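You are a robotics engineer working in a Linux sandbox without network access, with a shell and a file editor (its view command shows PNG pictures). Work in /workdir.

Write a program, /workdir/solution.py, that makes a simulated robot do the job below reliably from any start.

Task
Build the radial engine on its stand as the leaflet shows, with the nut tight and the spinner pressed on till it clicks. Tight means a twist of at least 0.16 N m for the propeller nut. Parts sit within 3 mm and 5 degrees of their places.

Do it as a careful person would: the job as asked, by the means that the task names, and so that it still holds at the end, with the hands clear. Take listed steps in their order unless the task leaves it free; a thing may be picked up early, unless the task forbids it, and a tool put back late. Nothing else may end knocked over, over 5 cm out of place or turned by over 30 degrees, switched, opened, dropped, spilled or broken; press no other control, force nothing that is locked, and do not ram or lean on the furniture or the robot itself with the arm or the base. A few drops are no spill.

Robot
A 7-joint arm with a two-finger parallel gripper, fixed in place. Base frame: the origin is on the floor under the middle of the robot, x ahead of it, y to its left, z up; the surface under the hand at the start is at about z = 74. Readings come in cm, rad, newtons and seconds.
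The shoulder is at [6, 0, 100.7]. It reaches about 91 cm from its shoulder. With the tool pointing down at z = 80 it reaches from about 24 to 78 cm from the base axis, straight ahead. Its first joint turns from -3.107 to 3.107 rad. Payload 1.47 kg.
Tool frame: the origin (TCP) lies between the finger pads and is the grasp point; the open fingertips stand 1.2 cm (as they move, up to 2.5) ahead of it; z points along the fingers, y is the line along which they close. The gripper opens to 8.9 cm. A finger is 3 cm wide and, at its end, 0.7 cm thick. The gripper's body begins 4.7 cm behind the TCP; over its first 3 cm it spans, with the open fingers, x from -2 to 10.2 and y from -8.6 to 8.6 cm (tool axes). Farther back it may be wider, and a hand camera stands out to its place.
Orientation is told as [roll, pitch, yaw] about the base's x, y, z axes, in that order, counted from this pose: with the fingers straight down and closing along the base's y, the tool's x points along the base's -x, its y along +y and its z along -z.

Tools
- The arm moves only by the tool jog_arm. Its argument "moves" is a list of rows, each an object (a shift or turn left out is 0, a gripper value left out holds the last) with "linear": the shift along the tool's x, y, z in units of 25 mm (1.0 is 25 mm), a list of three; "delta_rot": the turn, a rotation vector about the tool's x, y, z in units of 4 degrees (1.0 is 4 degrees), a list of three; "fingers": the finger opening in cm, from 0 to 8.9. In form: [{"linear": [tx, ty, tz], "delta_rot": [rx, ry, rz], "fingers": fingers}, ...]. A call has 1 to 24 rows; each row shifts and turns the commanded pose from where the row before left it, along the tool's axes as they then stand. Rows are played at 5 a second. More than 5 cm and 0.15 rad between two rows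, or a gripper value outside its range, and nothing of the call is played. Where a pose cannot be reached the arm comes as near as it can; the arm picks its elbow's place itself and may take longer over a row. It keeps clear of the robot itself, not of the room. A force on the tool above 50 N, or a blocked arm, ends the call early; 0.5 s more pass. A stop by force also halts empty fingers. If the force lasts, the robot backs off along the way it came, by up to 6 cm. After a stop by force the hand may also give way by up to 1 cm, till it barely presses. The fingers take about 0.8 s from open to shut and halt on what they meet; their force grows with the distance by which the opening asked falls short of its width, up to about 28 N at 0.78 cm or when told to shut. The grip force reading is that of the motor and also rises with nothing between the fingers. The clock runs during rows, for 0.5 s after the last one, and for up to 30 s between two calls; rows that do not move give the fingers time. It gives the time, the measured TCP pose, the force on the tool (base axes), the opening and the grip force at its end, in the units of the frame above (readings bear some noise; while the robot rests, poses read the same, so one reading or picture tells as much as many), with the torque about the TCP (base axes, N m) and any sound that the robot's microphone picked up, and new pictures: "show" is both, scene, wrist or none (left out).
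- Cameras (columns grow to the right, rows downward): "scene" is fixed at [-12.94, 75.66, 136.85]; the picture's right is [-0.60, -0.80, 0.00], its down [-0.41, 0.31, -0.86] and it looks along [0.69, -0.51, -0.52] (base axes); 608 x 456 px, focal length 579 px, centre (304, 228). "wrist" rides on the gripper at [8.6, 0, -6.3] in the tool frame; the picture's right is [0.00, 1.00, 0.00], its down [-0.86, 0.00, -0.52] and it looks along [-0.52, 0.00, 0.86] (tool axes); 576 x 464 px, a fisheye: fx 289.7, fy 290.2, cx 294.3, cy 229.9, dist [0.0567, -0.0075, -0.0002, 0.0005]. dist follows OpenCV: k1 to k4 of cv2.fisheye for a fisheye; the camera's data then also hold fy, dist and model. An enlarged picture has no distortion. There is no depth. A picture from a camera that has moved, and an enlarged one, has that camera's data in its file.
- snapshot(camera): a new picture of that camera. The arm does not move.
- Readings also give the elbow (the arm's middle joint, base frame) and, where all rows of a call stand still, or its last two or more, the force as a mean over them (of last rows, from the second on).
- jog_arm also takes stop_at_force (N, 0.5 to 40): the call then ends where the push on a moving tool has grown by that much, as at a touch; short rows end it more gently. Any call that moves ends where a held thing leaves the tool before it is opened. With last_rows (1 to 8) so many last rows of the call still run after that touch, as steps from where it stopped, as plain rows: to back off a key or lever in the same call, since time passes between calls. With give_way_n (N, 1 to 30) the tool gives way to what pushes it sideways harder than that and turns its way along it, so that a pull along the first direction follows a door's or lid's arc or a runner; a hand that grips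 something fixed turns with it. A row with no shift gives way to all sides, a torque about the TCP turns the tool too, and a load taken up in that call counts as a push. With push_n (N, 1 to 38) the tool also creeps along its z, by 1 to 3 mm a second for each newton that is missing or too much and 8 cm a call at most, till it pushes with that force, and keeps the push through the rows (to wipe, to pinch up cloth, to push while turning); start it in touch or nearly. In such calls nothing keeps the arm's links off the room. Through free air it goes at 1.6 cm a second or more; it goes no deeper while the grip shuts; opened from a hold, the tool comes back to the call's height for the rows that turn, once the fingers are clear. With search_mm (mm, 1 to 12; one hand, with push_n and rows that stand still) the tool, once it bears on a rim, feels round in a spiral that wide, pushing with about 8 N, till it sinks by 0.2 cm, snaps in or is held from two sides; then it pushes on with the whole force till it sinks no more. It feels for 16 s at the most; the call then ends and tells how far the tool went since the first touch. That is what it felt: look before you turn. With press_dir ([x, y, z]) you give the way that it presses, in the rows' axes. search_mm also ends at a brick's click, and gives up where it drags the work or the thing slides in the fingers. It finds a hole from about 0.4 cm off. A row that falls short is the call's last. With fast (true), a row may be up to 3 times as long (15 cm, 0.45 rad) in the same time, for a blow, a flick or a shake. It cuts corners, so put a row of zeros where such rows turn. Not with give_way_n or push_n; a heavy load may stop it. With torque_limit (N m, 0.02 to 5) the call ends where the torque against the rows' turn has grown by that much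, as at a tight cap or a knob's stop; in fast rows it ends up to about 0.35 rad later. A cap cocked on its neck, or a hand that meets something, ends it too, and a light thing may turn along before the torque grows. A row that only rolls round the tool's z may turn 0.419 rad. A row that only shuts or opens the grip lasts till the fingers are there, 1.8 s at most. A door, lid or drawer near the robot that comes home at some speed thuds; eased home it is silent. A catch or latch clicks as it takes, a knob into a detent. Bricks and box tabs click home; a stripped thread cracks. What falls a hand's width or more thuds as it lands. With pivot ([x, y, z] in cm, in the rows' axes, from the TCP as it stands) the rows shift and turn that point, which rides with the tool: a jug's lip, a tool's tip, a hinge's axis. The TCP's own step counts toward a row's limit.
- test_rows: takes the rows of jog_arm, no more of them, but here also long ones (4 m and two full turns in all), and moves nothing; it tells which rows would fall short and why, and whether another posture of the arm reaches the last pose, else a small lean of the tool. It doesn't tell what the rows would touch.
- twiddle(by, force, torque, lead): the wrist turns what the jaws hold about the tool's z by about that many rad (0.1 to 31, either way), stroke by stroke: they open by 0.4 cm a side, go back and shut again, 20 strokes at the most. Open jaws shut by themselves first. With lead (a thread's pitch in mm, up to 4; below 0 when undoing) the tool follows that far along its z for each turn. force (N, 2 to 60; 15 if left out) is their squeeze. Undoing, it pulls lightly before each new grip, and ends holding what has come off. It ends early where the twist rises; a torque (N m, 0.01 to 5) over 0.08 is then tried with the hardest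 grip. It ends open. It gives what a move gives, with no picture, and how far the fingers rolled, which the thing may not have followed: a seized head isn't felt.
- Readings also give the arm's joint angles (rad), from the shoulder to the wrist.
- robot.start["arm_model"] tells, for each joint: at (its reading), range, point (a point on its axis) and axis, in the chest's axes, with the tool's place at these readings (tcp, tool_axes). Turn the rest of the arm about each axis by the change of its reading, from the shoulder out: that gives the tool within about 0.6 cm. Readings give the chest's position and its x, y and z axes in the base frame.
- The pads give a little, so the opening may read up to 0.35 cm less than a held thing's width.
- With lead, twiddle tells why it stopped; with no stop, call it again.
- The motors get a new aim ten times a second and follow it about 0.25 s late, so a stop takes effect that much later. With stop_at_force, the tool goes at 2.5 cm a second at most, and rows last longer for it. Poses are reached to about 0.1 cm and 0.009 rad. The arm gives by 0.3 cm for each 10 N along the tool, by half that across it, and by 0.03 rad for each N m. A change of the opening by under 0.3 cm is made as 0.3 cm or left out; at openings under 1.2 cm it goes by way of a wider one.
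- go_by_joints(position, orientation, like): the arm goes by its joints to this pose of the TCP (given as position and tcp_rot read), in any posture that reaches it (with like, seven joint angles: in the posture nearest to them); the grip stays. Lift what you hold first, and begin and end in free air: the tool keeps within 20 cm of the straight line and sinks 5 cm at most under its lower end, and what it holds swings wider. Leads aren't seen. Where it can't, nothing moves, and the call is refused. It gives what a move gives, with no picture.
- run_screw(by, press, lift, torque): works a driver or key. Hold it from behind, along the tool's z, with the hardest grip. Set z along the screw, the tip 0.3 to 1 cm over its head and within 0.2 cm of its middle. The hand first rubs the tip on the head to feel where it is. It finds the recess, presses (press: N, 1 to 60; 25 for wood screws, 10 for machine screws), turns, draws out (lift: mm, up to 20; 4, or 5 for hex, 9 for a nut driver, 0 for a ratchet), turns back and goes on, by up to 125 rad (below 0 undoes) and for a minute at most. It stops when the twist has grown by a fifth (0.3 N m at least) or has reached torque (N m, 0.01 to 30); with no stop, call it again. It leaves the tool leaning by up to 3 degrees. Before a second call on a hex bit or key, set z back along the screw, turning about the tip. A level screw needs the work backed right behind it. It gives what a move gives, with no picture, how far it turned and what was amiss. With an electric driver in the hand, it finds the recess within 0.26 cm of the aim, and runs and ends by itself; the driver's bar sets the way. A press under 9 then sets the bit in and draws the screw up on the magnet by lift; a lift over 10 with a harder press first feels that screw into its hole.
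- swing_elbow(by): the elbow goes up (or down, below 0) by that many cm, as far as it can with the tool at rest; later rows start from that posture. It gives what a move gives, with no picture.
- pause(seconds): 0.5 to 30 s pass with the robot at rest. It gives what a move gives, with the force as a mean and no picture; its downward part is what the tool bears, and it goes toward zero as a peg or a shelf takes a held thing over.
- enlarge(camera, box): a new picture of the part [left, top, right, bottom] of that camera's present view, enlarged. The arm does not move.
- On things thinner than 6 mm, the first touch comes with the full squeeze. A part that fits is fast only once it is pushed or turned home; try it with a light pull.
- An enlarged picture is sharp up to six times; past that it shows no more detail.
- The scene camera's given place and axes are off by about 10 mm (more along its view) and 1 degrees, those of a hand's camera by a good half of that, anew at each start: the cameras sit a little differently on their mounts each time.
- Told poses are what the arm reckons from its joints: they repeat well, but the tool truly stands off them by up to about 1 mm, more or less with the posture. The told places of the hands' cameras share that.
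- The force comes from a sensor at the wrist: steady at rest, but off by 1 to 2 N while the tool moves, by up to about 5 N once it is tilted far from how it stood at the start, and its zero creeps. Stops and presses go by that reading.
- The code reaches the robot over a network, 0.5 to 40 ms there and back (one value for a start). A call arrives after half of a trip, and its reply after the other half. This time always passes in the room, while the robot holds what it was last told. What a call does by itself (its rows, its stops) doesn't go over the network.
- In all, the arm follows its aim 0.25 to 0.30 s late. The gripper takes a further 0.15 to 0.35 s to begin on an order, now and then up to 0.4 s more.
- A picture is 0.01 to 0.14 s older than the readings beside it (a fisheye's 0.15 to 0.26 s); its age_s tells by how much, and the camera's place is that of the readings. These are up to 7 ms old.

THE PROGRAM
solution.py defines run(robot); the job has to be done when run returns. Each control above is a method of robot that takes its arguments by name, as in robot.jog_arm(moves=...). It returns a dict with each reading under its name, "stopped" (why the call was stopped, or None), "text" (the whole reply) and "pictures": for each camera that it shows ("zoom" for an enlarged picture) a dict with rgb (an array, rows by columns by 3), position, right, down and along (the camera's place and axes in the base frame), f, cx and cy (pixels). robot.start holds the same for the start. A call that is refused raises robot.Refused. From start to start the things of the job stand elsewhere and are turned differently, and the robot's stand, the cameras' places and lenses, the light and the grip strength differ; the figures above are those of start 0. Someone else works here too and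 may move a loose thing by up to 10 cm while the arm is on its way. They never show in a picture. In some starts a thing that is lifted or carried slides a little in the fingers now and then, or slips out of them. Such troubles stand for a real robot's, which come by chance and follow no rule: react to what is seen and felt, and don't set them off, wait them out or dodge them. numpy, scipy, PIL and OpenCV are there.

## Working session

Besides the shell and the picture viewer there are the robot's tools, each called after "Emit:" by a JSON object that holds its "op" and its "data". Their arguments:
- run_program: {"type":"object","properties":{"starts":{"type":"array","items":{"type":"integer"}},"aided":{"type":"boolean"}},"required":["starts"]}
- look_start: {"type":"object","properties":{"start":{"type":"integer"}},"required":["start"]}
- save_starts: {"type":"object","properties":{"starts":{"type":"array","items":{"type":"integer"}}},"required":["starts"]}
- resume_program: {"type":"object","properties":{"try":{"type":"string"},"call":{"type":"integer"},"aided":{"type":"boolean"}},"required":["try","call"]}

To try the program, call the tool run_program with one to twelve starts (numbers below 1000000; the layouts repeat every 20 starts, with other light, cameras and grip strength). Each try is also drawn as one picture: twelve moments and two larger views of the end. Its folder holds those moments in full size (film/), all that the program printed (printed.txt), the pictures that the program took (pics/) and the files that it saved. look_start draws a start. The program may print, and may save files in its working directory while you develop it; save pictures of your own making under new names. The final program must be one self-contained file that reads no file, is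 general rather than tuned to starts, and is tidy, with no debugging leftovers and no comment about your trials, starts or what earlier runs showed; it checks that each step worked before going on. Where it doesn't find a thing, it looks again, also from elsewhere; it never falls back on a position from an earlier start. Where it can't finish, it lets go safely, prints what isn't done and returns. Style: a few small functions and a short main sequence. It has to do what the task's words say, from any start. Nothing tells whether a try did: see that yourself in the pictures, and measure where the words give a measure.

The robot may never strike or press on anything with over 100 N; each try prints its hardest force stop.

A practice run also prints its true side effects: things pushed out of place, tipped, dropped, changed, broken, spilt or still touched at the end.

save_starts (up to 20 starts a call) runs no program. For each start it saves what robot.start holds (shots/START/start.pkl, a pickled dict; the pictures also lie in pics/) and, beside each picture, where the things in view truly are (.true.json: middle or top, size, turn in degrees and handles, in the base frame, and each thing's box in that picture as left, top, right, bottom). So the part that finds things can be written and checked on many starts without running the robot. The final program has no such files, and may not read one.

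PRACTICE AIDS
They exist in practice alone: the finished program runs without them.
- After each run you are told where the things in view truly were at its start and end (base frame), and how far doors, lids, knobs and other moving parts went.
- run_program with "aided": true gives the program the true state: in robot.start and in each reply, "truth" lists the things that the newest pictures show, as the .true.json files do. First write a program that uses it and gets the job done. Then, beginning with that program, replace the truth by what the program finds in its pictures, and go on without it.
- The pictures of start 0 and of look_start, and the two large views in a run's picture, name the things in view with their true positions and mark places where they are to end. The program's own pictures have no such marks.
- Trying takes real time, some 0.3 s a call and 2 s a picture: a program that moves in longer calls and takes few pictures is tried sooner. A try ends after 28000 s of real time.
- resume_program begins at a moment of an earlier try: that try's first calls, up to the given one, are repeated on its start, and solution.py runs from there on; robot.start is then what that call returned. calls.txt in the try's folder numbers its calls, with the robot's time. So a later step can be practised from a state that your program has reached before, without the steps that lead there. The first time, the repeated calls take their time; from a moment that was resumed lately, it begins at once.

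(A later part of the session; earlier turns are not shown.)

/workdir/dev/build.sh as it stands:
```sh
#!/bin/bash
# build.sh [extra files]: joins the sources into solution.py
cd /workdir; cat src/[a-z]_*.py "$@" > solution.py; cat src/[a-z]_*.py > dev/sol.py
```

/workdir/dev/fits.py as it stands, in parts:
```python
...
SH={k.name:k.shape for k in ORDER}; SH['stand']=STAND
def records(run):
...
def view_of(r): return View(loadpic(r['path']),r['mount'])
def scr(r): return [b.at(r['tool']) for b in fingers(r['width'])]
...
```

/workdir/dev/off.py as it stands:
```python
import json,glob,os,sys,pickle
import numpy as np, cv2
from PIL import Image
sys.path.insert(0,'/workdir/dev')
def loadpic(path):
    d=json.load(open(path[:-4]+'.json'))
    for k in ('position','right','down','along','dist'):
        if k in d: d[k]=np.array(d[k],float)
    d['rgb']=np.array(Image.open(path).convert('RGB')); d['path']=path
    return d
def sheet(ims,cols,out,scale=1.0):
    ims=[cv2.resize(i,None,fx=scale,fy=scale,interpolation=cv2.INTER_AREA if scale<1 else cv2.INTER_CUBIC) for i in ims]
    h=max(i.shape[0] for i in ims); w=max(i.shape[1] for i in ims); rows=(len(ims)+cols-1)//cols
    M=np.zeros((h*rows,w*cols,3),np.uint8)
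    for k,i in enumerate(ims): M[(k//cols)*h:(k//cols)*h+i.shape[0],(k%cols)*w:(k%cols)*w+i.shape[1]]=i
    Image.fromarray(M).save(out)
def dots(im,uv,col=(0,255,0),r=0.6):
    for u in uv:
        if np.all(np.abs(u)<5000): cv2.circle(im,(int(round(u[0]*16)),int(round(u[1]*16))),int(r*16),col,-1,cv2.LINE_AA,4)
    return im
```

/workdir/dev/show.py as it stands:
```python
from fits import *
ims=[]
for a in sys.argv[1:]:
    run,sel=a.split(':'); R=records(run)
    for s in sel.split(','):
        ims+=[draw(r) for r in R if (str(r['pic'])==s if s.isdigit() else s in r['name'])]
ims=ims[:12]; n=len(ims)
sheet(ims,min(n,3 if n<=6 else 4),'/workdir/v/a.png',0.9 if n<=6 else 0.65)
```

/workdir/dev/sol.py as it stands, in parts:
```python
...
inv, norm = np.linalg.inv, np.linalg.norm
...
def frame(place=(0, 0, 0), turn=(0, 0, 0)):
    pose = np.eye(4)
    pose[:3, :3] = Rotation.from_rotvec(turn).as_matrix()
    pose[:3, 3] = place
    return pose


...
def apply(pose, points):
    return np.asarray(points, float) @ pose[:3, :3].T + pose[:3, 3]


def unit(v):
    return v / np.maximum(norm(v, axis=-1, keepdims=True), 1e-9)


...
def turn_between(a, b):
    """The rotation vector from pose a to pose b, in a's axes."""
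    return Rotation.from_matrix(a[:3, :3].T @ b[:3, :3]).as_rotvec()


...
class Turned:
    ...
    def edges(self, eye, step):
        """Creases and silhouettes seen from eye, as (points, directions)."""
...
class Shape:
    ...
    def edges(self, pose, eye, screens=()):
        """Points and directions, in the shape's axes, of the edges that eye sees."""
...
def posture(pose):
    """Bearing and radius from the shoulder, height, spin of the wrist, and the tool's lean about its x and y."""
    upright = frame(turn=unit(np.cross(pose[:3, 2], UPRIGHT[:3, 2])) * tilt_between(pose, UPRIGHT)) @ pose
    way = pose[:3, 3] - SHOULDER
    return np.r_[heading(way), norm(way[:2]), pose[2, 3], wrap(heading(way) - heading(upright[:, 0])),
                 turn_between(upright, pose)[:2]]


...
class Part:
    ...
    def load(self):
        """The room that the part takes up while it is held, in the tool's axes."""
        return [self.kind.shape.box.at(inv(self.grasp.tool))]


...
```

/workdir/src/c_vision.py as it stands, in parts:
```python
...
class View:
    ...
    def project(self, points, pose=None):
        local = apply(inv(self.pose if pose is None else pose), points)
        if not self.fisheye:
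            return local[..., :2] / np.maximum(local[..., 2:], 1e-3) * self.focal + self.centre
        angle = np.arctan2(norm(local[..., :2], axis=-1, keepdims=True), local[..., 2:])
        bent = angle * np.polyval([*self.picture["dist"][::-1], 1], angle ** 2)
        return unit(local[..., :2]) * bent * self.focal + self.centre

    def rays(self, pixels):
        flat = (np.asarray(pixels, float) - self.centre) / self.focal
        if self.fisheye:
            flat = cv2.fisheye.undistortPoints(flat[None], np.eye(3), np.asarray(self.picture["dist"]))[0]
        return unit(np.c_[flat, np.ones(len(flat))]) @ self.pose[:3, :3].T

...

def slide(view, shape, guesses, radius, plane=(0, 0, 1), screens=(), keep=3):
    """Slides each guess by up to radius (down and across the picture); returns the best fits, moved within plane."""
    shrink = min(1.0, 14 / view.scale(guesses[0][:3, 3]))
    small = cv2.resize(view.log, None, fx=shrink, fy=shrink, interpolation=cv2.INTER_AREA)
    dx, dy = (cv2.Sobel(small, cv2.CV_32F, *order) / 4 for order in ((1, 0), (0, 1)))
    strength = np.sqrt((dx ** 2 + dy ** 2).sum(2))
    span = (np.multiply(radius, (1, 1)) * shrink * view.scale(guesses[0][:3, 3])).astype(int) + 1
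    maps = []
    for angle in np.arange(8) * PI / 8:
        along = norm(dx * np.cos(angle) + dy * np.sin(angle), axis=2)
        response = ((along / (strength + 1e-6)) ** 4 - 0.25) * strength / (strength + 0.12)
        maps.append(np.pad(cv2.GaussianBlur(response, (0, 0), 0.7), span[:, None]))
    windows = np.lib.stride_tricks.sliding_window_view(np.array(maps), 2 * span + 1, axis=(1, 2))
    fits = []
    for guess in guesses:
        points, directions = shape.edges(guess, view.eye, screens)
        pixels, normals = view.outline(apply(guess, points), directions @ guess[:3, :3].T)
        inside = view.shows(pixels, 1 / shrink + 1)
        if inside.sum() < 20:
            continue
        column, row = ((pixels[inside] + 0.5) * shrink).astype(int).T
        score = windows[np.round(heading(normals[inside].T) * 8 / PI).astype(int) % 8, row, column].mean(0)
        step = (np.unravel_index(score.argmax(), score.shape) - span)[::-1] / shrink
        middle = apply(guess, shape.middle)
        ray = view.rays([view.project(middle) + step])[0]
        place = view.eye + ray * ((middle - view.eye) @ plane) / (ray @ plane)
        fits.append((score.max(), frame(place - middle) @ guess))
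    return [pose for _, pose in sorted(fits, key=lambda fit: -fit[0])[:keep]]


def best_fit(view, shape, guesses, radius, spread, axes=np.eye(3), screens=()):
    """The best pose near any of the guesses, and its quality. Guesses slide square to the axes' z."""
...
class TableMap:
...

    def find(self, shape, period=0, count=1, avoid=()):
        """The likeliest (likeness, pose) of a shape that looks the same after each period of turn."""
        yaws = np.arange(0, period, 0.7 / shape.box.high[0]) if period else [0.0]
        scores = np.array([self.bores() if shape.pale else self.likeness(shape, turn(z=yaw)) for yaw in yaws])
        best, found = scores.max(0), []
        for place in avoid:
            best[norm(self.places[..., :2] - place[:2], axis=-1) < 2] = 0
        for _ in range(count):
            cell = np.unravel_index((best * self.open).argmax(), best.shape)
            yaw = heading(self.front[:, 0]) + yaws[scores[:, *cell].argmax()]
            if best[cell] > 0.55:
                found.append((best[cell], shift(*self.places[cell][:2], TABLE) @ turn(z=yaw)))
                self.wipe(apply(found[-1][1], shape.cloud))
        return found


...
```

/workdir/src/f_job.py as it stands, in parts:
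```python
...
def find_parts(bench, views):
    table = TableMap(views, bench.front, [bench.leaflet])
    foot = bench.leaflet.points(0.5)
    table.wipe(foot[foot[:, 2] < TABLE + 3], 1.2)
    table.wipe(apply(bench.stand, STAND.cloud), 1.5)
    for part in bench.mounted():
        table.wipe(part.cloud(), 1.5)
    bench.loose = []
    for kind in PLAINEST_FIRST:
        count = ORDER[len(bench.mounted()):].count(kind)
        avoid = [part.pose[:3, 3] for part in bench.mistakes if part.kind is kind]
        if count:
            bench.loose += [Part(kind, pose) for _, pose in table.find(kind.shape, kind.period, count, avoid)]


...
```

```bash
cd /workdir && grep -h -B6 -A3 "TROUBLE" runs/021*/log.txt runs/022_start{6,9,11,12,13,14,18}/log.txt | grep -E "TROUBLE|take \(|fit .* q=0\.[0-4]|STOP|TEXT" | cut -c1-220 | grep -v "no free place" | head -70
```

```text
[413 t652] take (0.0s) propeller post [ 1.14 77.77 81.21 -0.51  0.    0.41] w 2.52 q [ 0.83  1.13  0.53  0.97 -0.32  0.77 -0.47] F [0.5, 0.4, -2.9]
[414 t652]   STOP jog_arm stopped in row 6: the held thing left the tool; the commanded pose is now the measured one [31.79, 63.66, 85.86] F [0.4, 0.5, -0.1]
[414 t654] set_down TROUBLE stopped in row 6: the held thing left the tool; the commanded pose is now the measured one post [ 1.19 68.69 85.86 -0.1  -0.    0.4 ] w 0.0 q [ 0.83  0.65  0.41  1.66 -0.38  0.5   0.12] F [0.4
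[565 t1065] take (0.0s) spinner post [ 0.54 59.   80.95  0.01 -0.    0.  ] w 2.8 q [ 0.4   0.59  0.16  1.71 -0.12  0.85  0.08] F [0.4, 0.7, -0.8]
[573 t1076]   TEXT jog_arm heard: snap
[575 t1082] install TROUBLE the arm fell short post [ 0.93 63.37 91.19 -0.12  0.   -0.01] w 3.28 q [ 0.7   0.64  0.33  1.33 -0.21  1.21 -0.  ] F [0.2, 0.7, -0.6]
[603 t1138]   fit spinner q=0.20 d=[ 0.78 -2.28  0.  ] r(deg)=[0. 0. 0.] err [ -3.84   7.81 -13.35] yaw 0.0 truetilt 0
[603 t1138] install TROUBLE no spinner where it was expected post [ 1.18 68.21 80.83  1.44 -0.01  1.01] w 8.88 q [ 1.88  1.28 -0.84  1.05 -0.21  1.17  1.83] F [0.1, 0.1, -1.1]
[631 t1190]   fit spinner q=0.08 d=[ 2.48 -1.74 -0.  ] r(deg)=[ 0. -0. -0.] err [ -2.3   10.47 -13.35] yaw 0.0 truetilt 0
[631 t1190] install TROUBLE no spinner where it was expected post [ 1.18 70.23 82.2   1.44  0.    0.85] w 8.88 q [ 1.52  1.15 -0.21  0.88 -0.68  1.31  1.93] F [0.0, 0.2, -1.4]
[658 t1239]   fit spinner q=0.21 d=[ 1.34 -2.74 -0.  ] r(deg)=[-0.  0.  0.] err [ -1.18   8.64 -13.35] yaw 0.0 truetilt 0
[658 t1239] install TROUBLE no spinner where it was expected post [ 1.05 71.78 84.74  0.   -0.   -0.  ] w 8.88 q [ 1.02  1.19  0.13  0.52 -0.13  1.43  0.04] F [0.0, 0.6, -0.8]
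[661 t1241]   TEXT jog_arm out of reach, approached as far as the arm can: row 1 (row 1: the arm is stretched; short by 2.0 cm and 0.0 rad)
[661 t1242] clear_hand TROUBLE the arm fell short post [ 1.05 71.57 87.71  0.   -0.    0.01] w 8.88 q [ 1.03  1.21  0.13  0.4  -0.12  1.52  0.03] F [-0.1, 0.7, -0.6]
[663 t1243]   TEXT jog_arm out of reach, approached as far as the arm can: row 2 (row 2: the arm is stretched; short by 1.0 cm and 0.0 rad)
[663 t1244] clear_hand TROUBLE the arm fell short post [ 1.05 71.38 88.63  0.   -0.    0.01] w 8.88 q [ 1.03  1.18  0.1   0.44 -0.1   1.52  0.02] F [-0.1, 0.3, -0.7]
[61 t120] install TROUBLE the exhaust ring does not sit right post [ 0.46 49.77 92.18  1.6   0.18  0.04] w 8.84 q [ 1.47  0.05 -1.    2.2  -0.    0.74  1.61] F [0.1, 0.0, -0.2]
[85 t160] install TROUBLE no exhaust ring in sight post [ -0.44  50.51 104.85   1.71  -0.     0.25] w 8.84 q [ 0.07  0.14 -0.42  1.66 -0.19  1.41  1.82] F [0.4, -0.1, 0.0]
[108 t200] install TROUBLE no exhaust ring in sight post [  1.35  57.49 104.83   1.69  -0.     0.25] w 8.84 q [ 1.    0.46  0.64  1.28 -0.5   1.58  1.96] F [0.2, -0.1, 0.1]
[131 t240] install TROUBLE no exhaust ring in sight post [ -0.44  54.43 104.75   1.69   0.01   0.25] w 8.84 q [ 0.31  0.34 -0.79  1.5  -0.01  1.42  1.68] F [0.1, -0.2, 0.1]
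[154 t279] install TROUBLE no exhaust ring in sight post [  1.37  50.45 104.88   1.71  -0.     0.25] w 8.84 q [ 0.71  0.19  0.85  1.65 -0.38  1.46  1.96] F [-0.2, -0.5, 0.3]
[177 t319] install TROUBLE no exhaust ring in sight post [ -0.45  57.45 104.89   1.69  -0.     0.25] w 8.84 q [ 0.16  0.47 -0.71  1.31  0.05  1.48  1.64] F [-0.1, -0.4, 0.2]
[274 t441]   fit cylinder q=0.40 d=[ 0.86  0.7  -0.08] r(deg)=[ 1.79 -0.47  0.27] err [1.28 2.13 2.01] yaw -18.2 truetilt 40
[274 t441] install TROUBLE the cylinder does not sit right post [ 1.15 42.3  88.34  3.05 -0.   -0.41] w 8.89 q [ 1.17 -0.23 -0.01  2.71  0.12  0.26  2.94] F [0.4, -0.3, -0.4]
[302 t497]   fit cylinder q=0.36 d=[ 2.29  1.95 -0.  ] r(deg)=[ 0.   -0.    9.94] err [ 1.94  0.2  -1.5 ] yaw -88.6 truetilt 40
[302 t497] install TROUBLE the hand cannot get at the cylinder post [ 1.14 42.51 84.23  2.88 -0.    0.  ] w 8.89 q [ 0.56  0.06  0.59  2.38 -0.05  0.72  2.92] F [0.1, -0.4, -0.2]
[330 t550]   fit cylinder q=0.27 d=[-1.52 -1.57 -0.  ] r(deg)=[ 0.    0.   -0.66] err [ 49.16 -44.19  -3.5 ] yaw 102.4 truetilt 2
[330 t550] install TROUBLE no cylinder where it was expected post [ 0.04 72.11 84.16  0.82 -0.    0.4 ] w 8.89 q [ 0.23  0.84 -0.17  1.28 -0.27  0.79  1.07] F [0.0, -0.1, -0.1]
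[358 t605]   fit cylinder q=0.17 d=[0.54 0.66 0.  ] r(deg)=[ 0.   -0.   -7.48] err [ 55.88 -37.    -3.5 ] yaw 95.6 truetilt 2
[358 t605] install TROUBLE no cylinder where it was expected post [ 0.13 75.59 83.02  0.91 -0.    0.7 ] w 8.89 q [ 0.34  0.96 -0.15  1.17 -0.72  0.78  1.52] F [0.0, 0.4, -0.1]
[387 t663]   fit cylinder q=0.28 d=[-0.87 -1.57 -0.  ] r(deg)=[ 0.    0.   -0.15] err [ 52.49 -40.93  -3.5 ] yaw 103.0 truetilt 2
[387 t663] install TROUBLE no cylinder where it was expected post [ 0.1  74.28 83.72  0.88  0.01  0.55] w 8.89 q [ 0.04  0.93  0.26  1.18 -0.87  0.9   1.47] F [0.2, 0.3, -0.1]
[410 t699] install TROUBLE the hand cannot get at the cylinder post [  2.04  57.38 104.9    1.69  -0.     0.25] w 8.89 q [ 1.63  0.48  0.73  1.28 -0.54  1.59  1.98] F [0.3, 0.1, 0.0]
[41 t90]   fit exhaust ring q=0.44 d=[ 0.16 -0.41  0.  ] r(deg)=[-0.  0. -0.] err [ 0.49 -0.54  0.  ] yaw 0.0 truetilt 0
[45 t97] take TROUBLE the fingers met something on the way to the exhaust ring post [-0.07 54.22 77.87  1.5  -0.19  0.  ] w 2.56 q [ 0.07  0.63 -0.16  1.71  0.09  1.01  1.44] F [-0.4, 0.0, 0.0]
[221 t383] install TROUBLE the hand cannot get at the cylinder post [ 0.28 52.37 88.19  1.19 -0.   -0.  ] w 8.83 q [ 0.6   0.29 -0.34  1.95  0.12  0.93  1.11] F [0.2, -0.3, -0.2]
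[244 t421] install TROUBLE the hand cannot get at the cylinder post [  1.46  57.38 104.88   1.69  -0.     0.25] w 8.83 q [ 1.25  0.41  0.42  1.3  -0.4   1.54  1.91] F [0.0, 0.0, -0.1]
[267 t461] install TROUBLE the hand cannot get at the cylinder post [ -0.34  54.39 104.87   1.7    0.     0.25] w 8.83 q [ 0.39  0.34 -0.78  1.49 -0.01  1.43  1.68] F [0.1, 0.1, -0.1]
[290 t502] install TROUBLE the hand cannot get at the cylinder post [  1.47  50.36 104.9    1.7    0.     0.25] w 8.83 q [ 0.87  0.17  0.79  1.66 -0.36  1.45  1.94] F [0.0, 0.1, 0.0]
[313 t543] install TROUBLE the hand cannot get at the cylinder post [ -0.34  57.34 104.79   1.69   0.     0.24] w 8.83 q [ 0.28  0.46 -0.72  1.33  0.05  1.47  1.63] F [0.4, 0.0, 0.2]
[336 t583] install TROUBLE the hand cannot get at the cylinder post [  1.47  54.4  104.77   1.69  -0.     0.25] w 8.83 q [ 0.97  0.35  0.75  1.46 -0.47  1.52  1.98] F [-0.1, 0.1, 0.2]
[201 t326] install TROUBLE the hand cannot get at the cylinder post [  0.29  53.98 108.07  -1.57  -0.     0.  ] w 8.86 q [ 0.26  0.22  0.02  1.44 -0.    1.48 -1.57] F [-0.2, 0.3, -0.3]
[223 t363] install TROUBLE the hand cannot get at the cylinder post [ -0.82  50.3  104.79  -1.7   -0.     0.25] w 8.86 q [-0.5   0.13 -0.47  1.67  0.3   1.43 -1.9 ] F [-0.2, -0.1, 0.1]
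[246 t403] install TROUBLE the hand cannot get at the cylinder post [  0.99  57.41 104.7   -1.69  -0.     0.25] w 8.86 q [ 0.35  0.48  0.76  1.32 -0.07  1.48 -1.62] F [-0.5, -0.2, 0.0]
[269 t443] install TROUBLE the hand cannot get at the cylinder post [ -0.81  54.28 104.71  -1.69  -0.     0.25] w 8.86 q [-0.33  0.33 -0.73  1.48  0.45  1.51 -1.97] F [-0.5, 0.1, 0.3]
[294 t492] install TROUBLE the hand cannot get at the cylinder post [  0.98  53.99 107.99  -1.57  -0.     0.  ] w 8.86 q [ 0.94  0.22  0.04  1.44 -0.01  1.48 -1.57] F [-1.3, 0.1, 0.4]
[316 t526] install TROUBLE the hand cannot get at the cylinder post [ -0.81  57.16 104.66  -1.69   0.     0.25] w 8.86 q [-0.44  0.45 -0.65  1.31  0.5   1.57 -1.96] F [-1.0, -0.1, 0.5]
[550 t1019]   TEXT jog_arm heard: snap
[552 t1025] install TROUBLE the arm fell short post [ 0.96 53.55 91.69 -0.09  0.01 -0.01] w 3.18 q [ 0.55  0.29  0.45  1.84 -0.13  1.04  0.01] F [1.0, 0.8, 0.4]
[577 t1068]   TEXT jog_arm out of reach, approached as far as the arm can: row 20 (row 20: the arm is stretched; short by 1.7 cm and 0.052 rad)
[577 t1075] install TROUBLE the arm fell short post [ 1.15 62.75 86.12 -0.47  0.   -0.38] w 4.0 q [ 1.21  1.27 -0.01  0.32 -0.14  1.9  -0.44] F [1.2, 0.7, 0.4]
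[579 t1078]   TEXT jog_arm out of reach, approached as far as the arm can: row 1 (row 1: the arm is stretched; short by 0.5 cm and 0.0 rad)
[579 t1078] clear_hand TROUBLE the arm fell short post [ 1.15 62.72 86.37 -0.47  0.   -0.38] w 4.81 q [ 1.22  1.23 -0.01  0.38 -0.14  1.88 -0.43] F [1.0, 0.7, 0.2]
[581 t1079]   TEXT jog_arm out of reach, approached as far as the arm can: row 2 (row 2: the arm is stretched; short by 0.9 cm and 0.0 rad)
[581 t1080] clear_hand TROUBLE the arm fell short post [ 1.15 62.76 87.15 -0.47  0.   -0.37] w 5.59 q [ 1.23  1.18 -0.08  0.46 -0.08  1.84 -0.44] F [1.0, 0.7, 0.3]
[583 t1081]   TEXT jog_arm out of reach, approached as far as the arm can: row 1 (row 1: the arm is stretched; short by 0.7 cm and 0.0 rad)
[583 t1082] clear_hand TROUBLE the arm fell short post [ 1.15 62.76 87.4  -0.47  0.   -0.37] w 6.4 q [ 1.23  1.18 -0.08  0.45 -0.08  1.85 -0.44] F [0.8, 0.5, 0.3]
[585 t1083]   TEXT jog_arm out of reach, approached as far as the arm can: row 1 (row 1: the arm is stretched; short by 0.8 cm and 0.0 rad)
[585 t1084] clear_hand TROUBLE the arm fell short post [ 1.15 62.72 87.59 -0.47  0.   -0.37] w 7.22 q [ 1.23  1.18 -0.08  0.44 -0.08  1.86 -0.45] F [1.4, 0.9, 0.3]
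[64 t122]   fit cam gear q=0.05 d=[-1.16  2.37 -0.  ] r(deg)=[-0. -0.  0.] err [-8.78  2.96 -0.  ] yaw 0.0 truetilt 0
[64 t122] install TROUBLE no cam gear where it was expected post [-0.48 61.76 86.92 -1.27  0.   -0.  ] w 8.89 q [-0.64  0.6   0.21  1.5  -0.14  1.06 -1.19] F [-0.2, 0.0, 0.0]
[459 t755]   fit propeller q=0.35 d=[1.01 0.06 0.05] r(deg)=[2.28 0.   1.48] err [0.89 0.15 0.11] yaw -4.6 truetilt 0
[459 t755] install TROUBLE the propeller does not sit right post [-0.37 52.02 92.68 -1.17 -0.    0.02] w 8.89 q [-0.2   0.2  -0.19  1.92  0.06  1.02 -1.22] F [0.1, -0.4, 0.2]
[482 t794] install TROUBLE the hand cannot get at the propeller post [ -1.44  57.33 104.76  -1.69   0.     0.25] w 8.89 q [-1.15  0.43 -0.54  1.3   0.45  1.55 -1.94] F [-0.2, -0.4, 0.1]
[505 t832] install TROUBLE no propeller in sight post [  0.36  54.39 104.65  -1.7   -0.     0.25] w 8.89 q [-0.35  0.34  0.74  1.49  0.02  1.43 -1.7 ] F [-0.4, -0.6, 0.4]
[528 t871] install TROUBLE no propeller in sight post [ -1.46  50.33 104.74  -1.71  -0.01   0.26] w 8.89 q [-0.84  0.17 -0.8   1.67  0.37  1.45 -1.96] F [-0.4, -0.5, 0.2]
[557 t929]   fit propeller q=0.19 d=[ 0.97 -2.04  0.  ] r(deg)=[-0.   -0.    1.92] err [-30.77 -70.18  -9.95] yaw 85.9 truetilt 0
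[557 t929] install TROUBLE no propeller where it was expected post [-1.39 80.27 81.44 -0.08  0.    1.  ] w 8.89 q [-1.72  1.21  0.78  1.24  0.9  -0.4  -1.51] F [0.2, -0.5, 0.3]
[585 t984]   fit propeller q=0.27 d=[-1.06 -0.14  0.  ] r(deg)=[0.   0.   0.22] err [-41.29 -59.79  -9.95] yaw 84.2 truetilt 0
[585 t984] install TROUBLE no propeller where it was expected post [-1.47 76.27 84.53 -0.16 -0.    0.4 ] w 8.89 q [-1.29  0.93 -0.29  1.18  0.45  0.69 -0.42] F [0.1, -0.6, 0.4]
```

```bash
cd /workdir/dev && cat > ring.py <<'EOF'
from fits import *
for d in sorted(glob.glob(f'/workdir/runs/{sys.argv[1]}*')):
    R=records(os.path.basename(d)+'/'[:0]) if 0 else []
    with open(d+'/fits.pkl','rb') as f:
        while True:
            try: R.append(pickle.load(f))
            except EOFError: break
    ex=[r for r in R if r['name']=='exhaust ring']
    def T(r,n): return [np.array(t['centre']) for t in r['truth'] or [] if t['name']==n]
    both=[r for r in R if T(r,'exhaust ring') and T(r,'crankcase stand') and norm((T(r,'exhaust ring')[0]-T(r,'crankcase stand')[0])[:2])<1 and T(r,'exhaust ring')[0][2]<77]
    held=[r for r in ex if r['pose'][2,3]>85]
    if not both or not held: continue
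    side=unit((held[-1]['tool']-held[-1]['pose'])[:2,3]); ax=np.array([side,[-side[1],side[0]]])
    off=lambda r:(T(r,'exhaust ring')[0]-T(r,'crankcase stand')[0])
    print(os.path.basename(d), 'first',ax@off(both[0])[:2],'last',ax@off(both[-1])[:2], f'{norm(off(both[-1])[:2]):.2f} z',T(both[-1],'exhaust ring')[0][2])
EOF
python ring.py 02[12]; python show.py 022_start12:exhaust
```

```text
(no output)
```

View /workdir/v/a.png

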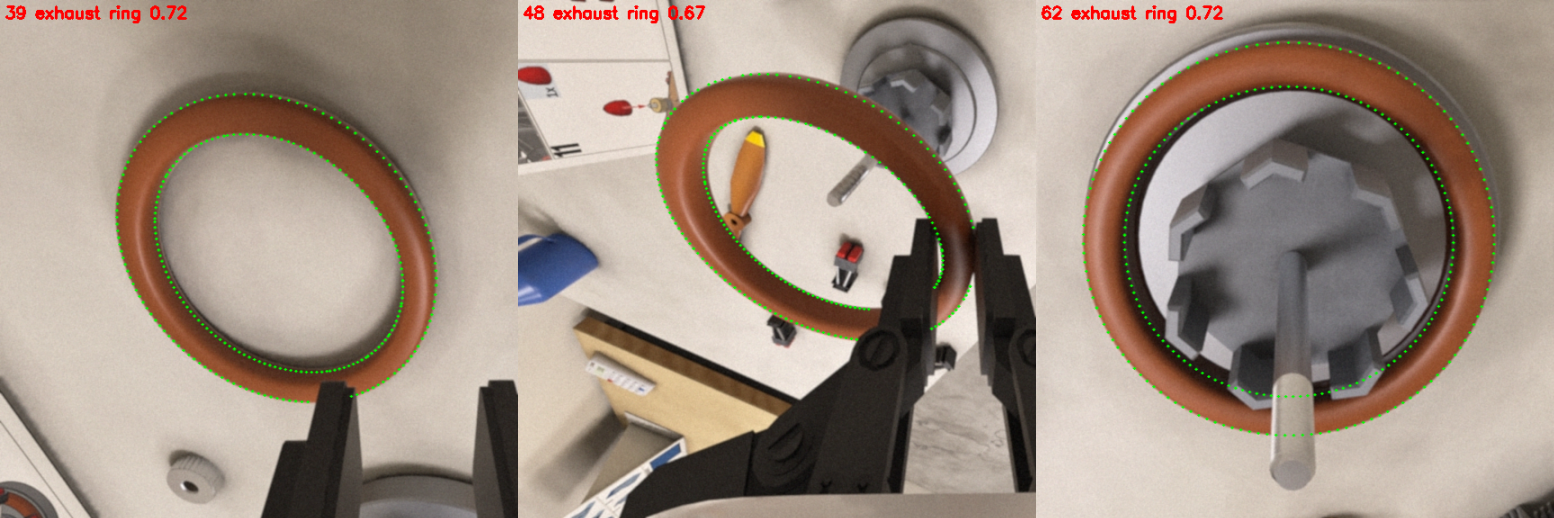

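```bash
cd /workdir/dev && python - <<'EOF'
from fits import *
R=records('022_start12')
for r in R[18:26]: print(r['name'],r['pose'][:3,3],[(t['name'],t['centre']) for t in r['truth']][:4])
EOF
```

```text
cam gear [39.85  9.64 74.  ] [('exhaust ring', [51.9, 15.1, 76.3]), ('cam gear', [39.9, 9.7, 75.7]), ('nose case', [51.8, -27.0, 75.5]), ('ignition ring', [41.4, -14.8, 74.5])]
cam gear [51.84 14.87 89.58] [('exhaust ring', [51.9, 15.1, 76.3]), ('cam gear', [52.0, 14.9, 91.4]), ('nose case', [51.8, -27.0, 75.5]), ('ignition ring', [41.4, -14.8, 74.5])]
cam gear [51.92 14.92 77.65] [('exhaust ring', [51.9, 15.1, 76.3]), ('cam gear', [52.0, 15.0, 79.3]), ('nose case', [51.8, -27.0, 75.5]), ('ignition ring', [41.4, -14.8, 74.5])]
cylinder [42.96 25.61 74.  ] [('exhaust ring', [51.9, 15.1, 76.3]), ('cam gear', [52.0, 15.0, 79.3]), ('nose case', [51.8, -27.0, 75.5]), ('ignition ring', [41.4, -14.8, 74.5])]
cylinder [50.55 20.42 81.34] [('exhaust ring', [51.9, 15.1, 76.3]), ('cam gear', [52.0, 15.0, 79.3]), ('nose case', [51.8, -27.0, 75.5]), ('ignition ring', [41.4, -14.8, 74.5])]
cylinder [50.66 20.55 77.42] [('exhaust ring', [51.9, 15.1, 76.3]), ('cam gear', [52.0, 15.0, 79.3]), ('nose case', [51.8, -27.0, 75.5]), ('ignition ring', [41.4, -14.8, 74.5])]
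cylinder [44.13  2.13 74.  ] [('exhaust ring', [51.9, 15.1, 76.3]), ('cam gear', [52.0, 15.0, 79.3]), ('nose case', [51.8, -27.0, 75.5]), ('ignition ring', [41.4, -14.8, 74.5])]
cylinder [46.64 17.44 81.37] [('exhaust ring', [51.9, 15.1, 76.3]), ('cam gear', [52.0, 15.0, 79.3]), ('nose case', [51.8, -27.0, 75.5]), ('ignition ring', [41.4, -14.8, 74.5])]
```

```bash
cd /workdir/dev && cat > ring.py <<'EOF'
from fits import *
for d in sorted(glob.glob(f'/workdir/runs/{sys.argv[1]}*')):
    R=[]
    with open(d+'/fits.pkl','rb') as f:
        while True:
            try: R.append(pickle.load(f))
            except EOFError: break
    ex=[r for r in R if r['name']=='exhaust ring']
    def T(r,n): return [np.array(t['centre']) for t in r['truth'] or [] if t['name']==n]
    def mid(r):
        if not T(r,'exhaust ring'): return None
        c=[x for n in ('cam gear','nose case','drive washer','pressure washer','propeller nut','spinner') for x in T(r,n) if norm((x-T(r,'exhaust ring')[0])[:2])<0.8 and x[2]<89]
        return np.mean(c,0) if c else None
    both=[r for r in R if mid(r) is not None]
    held=[r for r in ex if r['pose'][2,3]>85]
    if not both or not held: continue
    side=unit((held[-1]['tool']-held[-1]['pose'])[:2,3]); ax=np.array([side,[-side[1],side[0]]])
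    off=lambda r:(T(r,'exhaust ring')[0]-mid(r))[:2]
    o=np.mean([off(r) for r in both[-4:]],0)
    print(os.path.basename(d), 'last',ax@o, f'{norm(o):.2f} z',T(both[-1],'exhaust ring')[0][2], 'seen', ax@(ex[-1]['pose']-ex[-1]['guesses'][0])[:2,3])
EOF
python ring.py 02[12]
```

```text
021_start10 last [-0.06 -0.15] 0.16 z 76.3 seen [-0.13 -0.2 ]
021_start3 last [ 0.04 -0.09] 0.10 z 76.3 seen [ 0.03 -0.09]
021_start5 last [ 0.05 -0.13] 0.14 z 76.3 seen [-0.02 -0.12]
021_start7 last [ 0.   -0.11] 0.11 z 76.3 seen [-0.04 -0.16]
021_start8 last [0.02 0.02] 0.03 z 76.3 seen [ 0. -0.]
021_start9 last [-0.73  0.27] 0.78 z 76.5 seen [-0.15 -0.18]
022_start11 last [-0.09 -0.18] 0.20 z 76.3 seen [-0.05 -0.16]
022_start12 last [ 0.05 -0.12] 0.13 z 76.3 seen [ 0.02 -0.14]
022_start13 last [ 0.15 -0.16] 0.22 z 76.3 seen [ 0.03 -0.15]
022_start14 last [ 0.09 -0.04] 0.10 z 76.3 seen [ 0.07 -0.01]
022_start16 last [-0.05 -0.09] 0.11 z 76.3 seen [-0.18 -0.05]
022_start18 last [ 0.05 -0.12] 0.13 z 76.3 seen [ 0.03 -0.11]
022_start19 last [0.09 0.03] 0.10 z 76.3 seen [-0.03 -0.04]
022_start5 last [ 0.14 -0.17] 0.22 z 76.3 seen [ 0.08 -0.17]
022_start6 last [0.1  0.06] 0.12 z 76.3 seen [0.02 0.05]
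022_start9 last [ 0.15 -0.14] 0.21 z 76.3 seen [ 0.1  -0.17]
```

```bash
cd /workdir/dev && sed -n 46,60p ../runs/022_start13/calls.txt | cut -c1-220; python - <<'EOF'
from fits import *
for run in ('022_start13','022_start12','022_start5','022_start9'):
    R=[r for r in records(run) if r['name']=='exhaust ring']
    h,p=R[-2],R[-1]
    g=inv(h['pose'])@h['tool']; plan=p['guesses'][0]@g
    print(run,'plan',plan[:3,3],posture(plan),'\n  at look',p['tool'][:3,3],'turn',turn_between(plan,p['tool'])*1000, 'held ring', h['pose'][:3,3], 'seat', p['guesses'][0][:3,3], 'seen',p['pose'][:3,3])
EOF
```

```text
46 94.9 s jog_arm
47 96.4 s pause
48 96.4 s enlarge
49 98.3 s jog_arm
50 99.2 s jog_arm
51 101.4 s jog_arm
52 105.9 s jog_arm
53 107.7 s jog_arm
54 108.6 s jog_arm
55 109.8 s jog_arm
56 111.0 s jog_arm
57 112.3 s jog_arm
58 113.9 s jog_arm
59 115.9 s jog_arm
60 117.4 s pause
022_start13 plan [46.51 12.5  78.34] [ 0.3  42.39 78.34 -1.72 -0.2  -0.01] 
  at look [45.87 12.32 92.29] turn [-2.29 -2.49  1.01] held ring [51.66 14.82 89.94] seat [51.9  15.05 75.59] seen [51.81 15.17 75.73]
022_start12 plan [46.66 12.35 78.35] [ 0.29 42.49 78.35  1.42  0.2  -0.02] 
  at look [53.17 15.29 92.77] turn [  -43.89    34.18 -1441.18] held ring [51.29 14.72 89.72] seat [51.82 14.93 75.52] seen [51.74 15.05 75.59]
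022_start5 plan [46.48 17.45 78.34] [ 0.41 44.08 78.34  1.53  0.2  -0.01] 
  at look [53.48 20.71 92.88] turn [  -17.33     6.76 -1531.66] held ring [51.69 19.68 89.88] seat [51.93 19.99 75.56] seen [51.79 20.11 75.69]
022_start9 plan [27.67 45.22 78.33] [ 1.12 50.15 78.33  1.46  0.2  -0.01] 
  at look [30.09 52.19 92.79] turn [  -25.96    25.92 -1469.47] held ring [29.45 50.47 89.91] seat [29.57 50.88 75.54] seen [29.37 50.84 75.66]
```

```bash
cd /workdir && cp -r src /tmp/src_022 && python - <<'EOF'
import re
def sub(path, old, new):
    s=open(path).read(); assert s.count(old)==1,(path,old,s.count(old)); open(path,'w').write(s.replace(old,new))
V='src/c_vision.py'
sub(V,'''        step = (np.unravel_index(score.argmax(), score.shape) - span)[::-1] / shrink
        middle = apply(guess, shape.middle)
        ray = view.rays([view.project(middle) + step])[0]
        place = view.eye + ray * ((middle - view.eye) @ plane) / (ray @ plane)
        fits.append((score.max(), frame(place - middle) @ guess))
    return [pose for _, pose in sorted(fits, key=lambda fit: -fit[0])[:keep]]
''','''        peaks += [(score[tuple(cell)], guess, (cell - span)[::-1] / shrink)
                  for cell in np.argwhere(score == cv2.dilate(score, np.ones((3, 3))))]
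    for _, guess, step in sorted(peaks, key=lambda peak: -peak[0])[:keep]:
        middle = apply(guess, shape.middle)
        ray = view.rays([view.project(middle) + step])[0]
        yield frame(view.eye + ray * ((middle - view.eye) @ plane) / (ray @ plane) - middle) @ guess
''')
sub(V,'''    fits = []
    for guess in guesses:
        points, directions = shape.edges(guess''','''    peaks = []
    for guess in guesses:
        points, directions = shape.edges(guess''')
sub(V,'screens=(), keep=3):\n    """Slides each guess by up to radius (down and across the picture); returns the best fits, moved within plane."""','screens=(), keep=4):\n    """Slides the guesses by up to radius (down and across the picture); yields the best fits, moved within plane."""')
sub(V,'''        for place in avoid:
            best[norm(self.places[..., :2] - place[:2], axis=-1) < 2] = 0
        for _ in range(count):
            cell = np.unravel_index((best * self.open).argmax(), best.shape)
''','''        trust = 0.7 ** sum(norm(self.places[..., :2] - place[:2], axis=-1) < 2 for place in doubted)
        for _ in range(count):
            cell = np.unravel_index((best * (best > 0.55) * trust * self.open).argmax(), best.shape)
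''')
sub(V,'count=1, avoid=()):','count=1, doubted=()):')
sub(V,'            if best[cell] > 0.55:','            if best[cell] > 0.55 and self.open[cell]:')
J='src/f_job.py'
sub(J,'avoid = [part.pose','doubted = [part.pose'); sub(J,'count, avoid)]','count, doubted)]')
EOF
bash dev/build.sh; cd dev; cat > t13.py <<'EOF'
from fits import *
import time
for run in sys.argv[1:]:
    for r in records(run):
        if r['name']!='exhaust ring' or r['pose'][2,3]>74.01: continue
        v=view_of(r); t=time.time()
        pose,q=best_fit(v,SH[r['name']],r['guesses'],r['radius'],r['spread'],r['axes'],scr(r))
        T=[np.array(t['centre']) for t in r['truth'] if t['name']==r['name']]
        print(run,r['pic'],f"old {r['q']:.2f} new {q:.2f}",(pose[:2,3]-T[0][:2]) if T else '', f'{time.time()-t:.1f}s')
EOF
python t13.py 022_start15 022_start17 021_start8 022_start13 022_start18 022_start19 022_start5 021_start3
```

```text
022_start15 40 old 0.38 new 0.73 [-0.11  0.1 ] 0.3s
022_start17 39 old 0.36 new 0.62 [-0.07 -0.01] 0.3s
021_start8 39 old 0.41 new 0.63 [-0.11  0.04] 0.2s
022_start13 39 old 0.59 new 0.59 [-0.02  0.05] 0.2s
022_start18 39 old 0.58 new 0.58 [0.04 0.09] 0.2s
022_start19 39 old 0.67 new 0.67 [-0.13  0.05] 0.2s
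022_start5 41 old 0.64 new 0.64 [ 0.06 -0.02] 0.2s
021_start3 39 old 0.53 new 0.66 [ 0.05 -0.09] 0.2s
```

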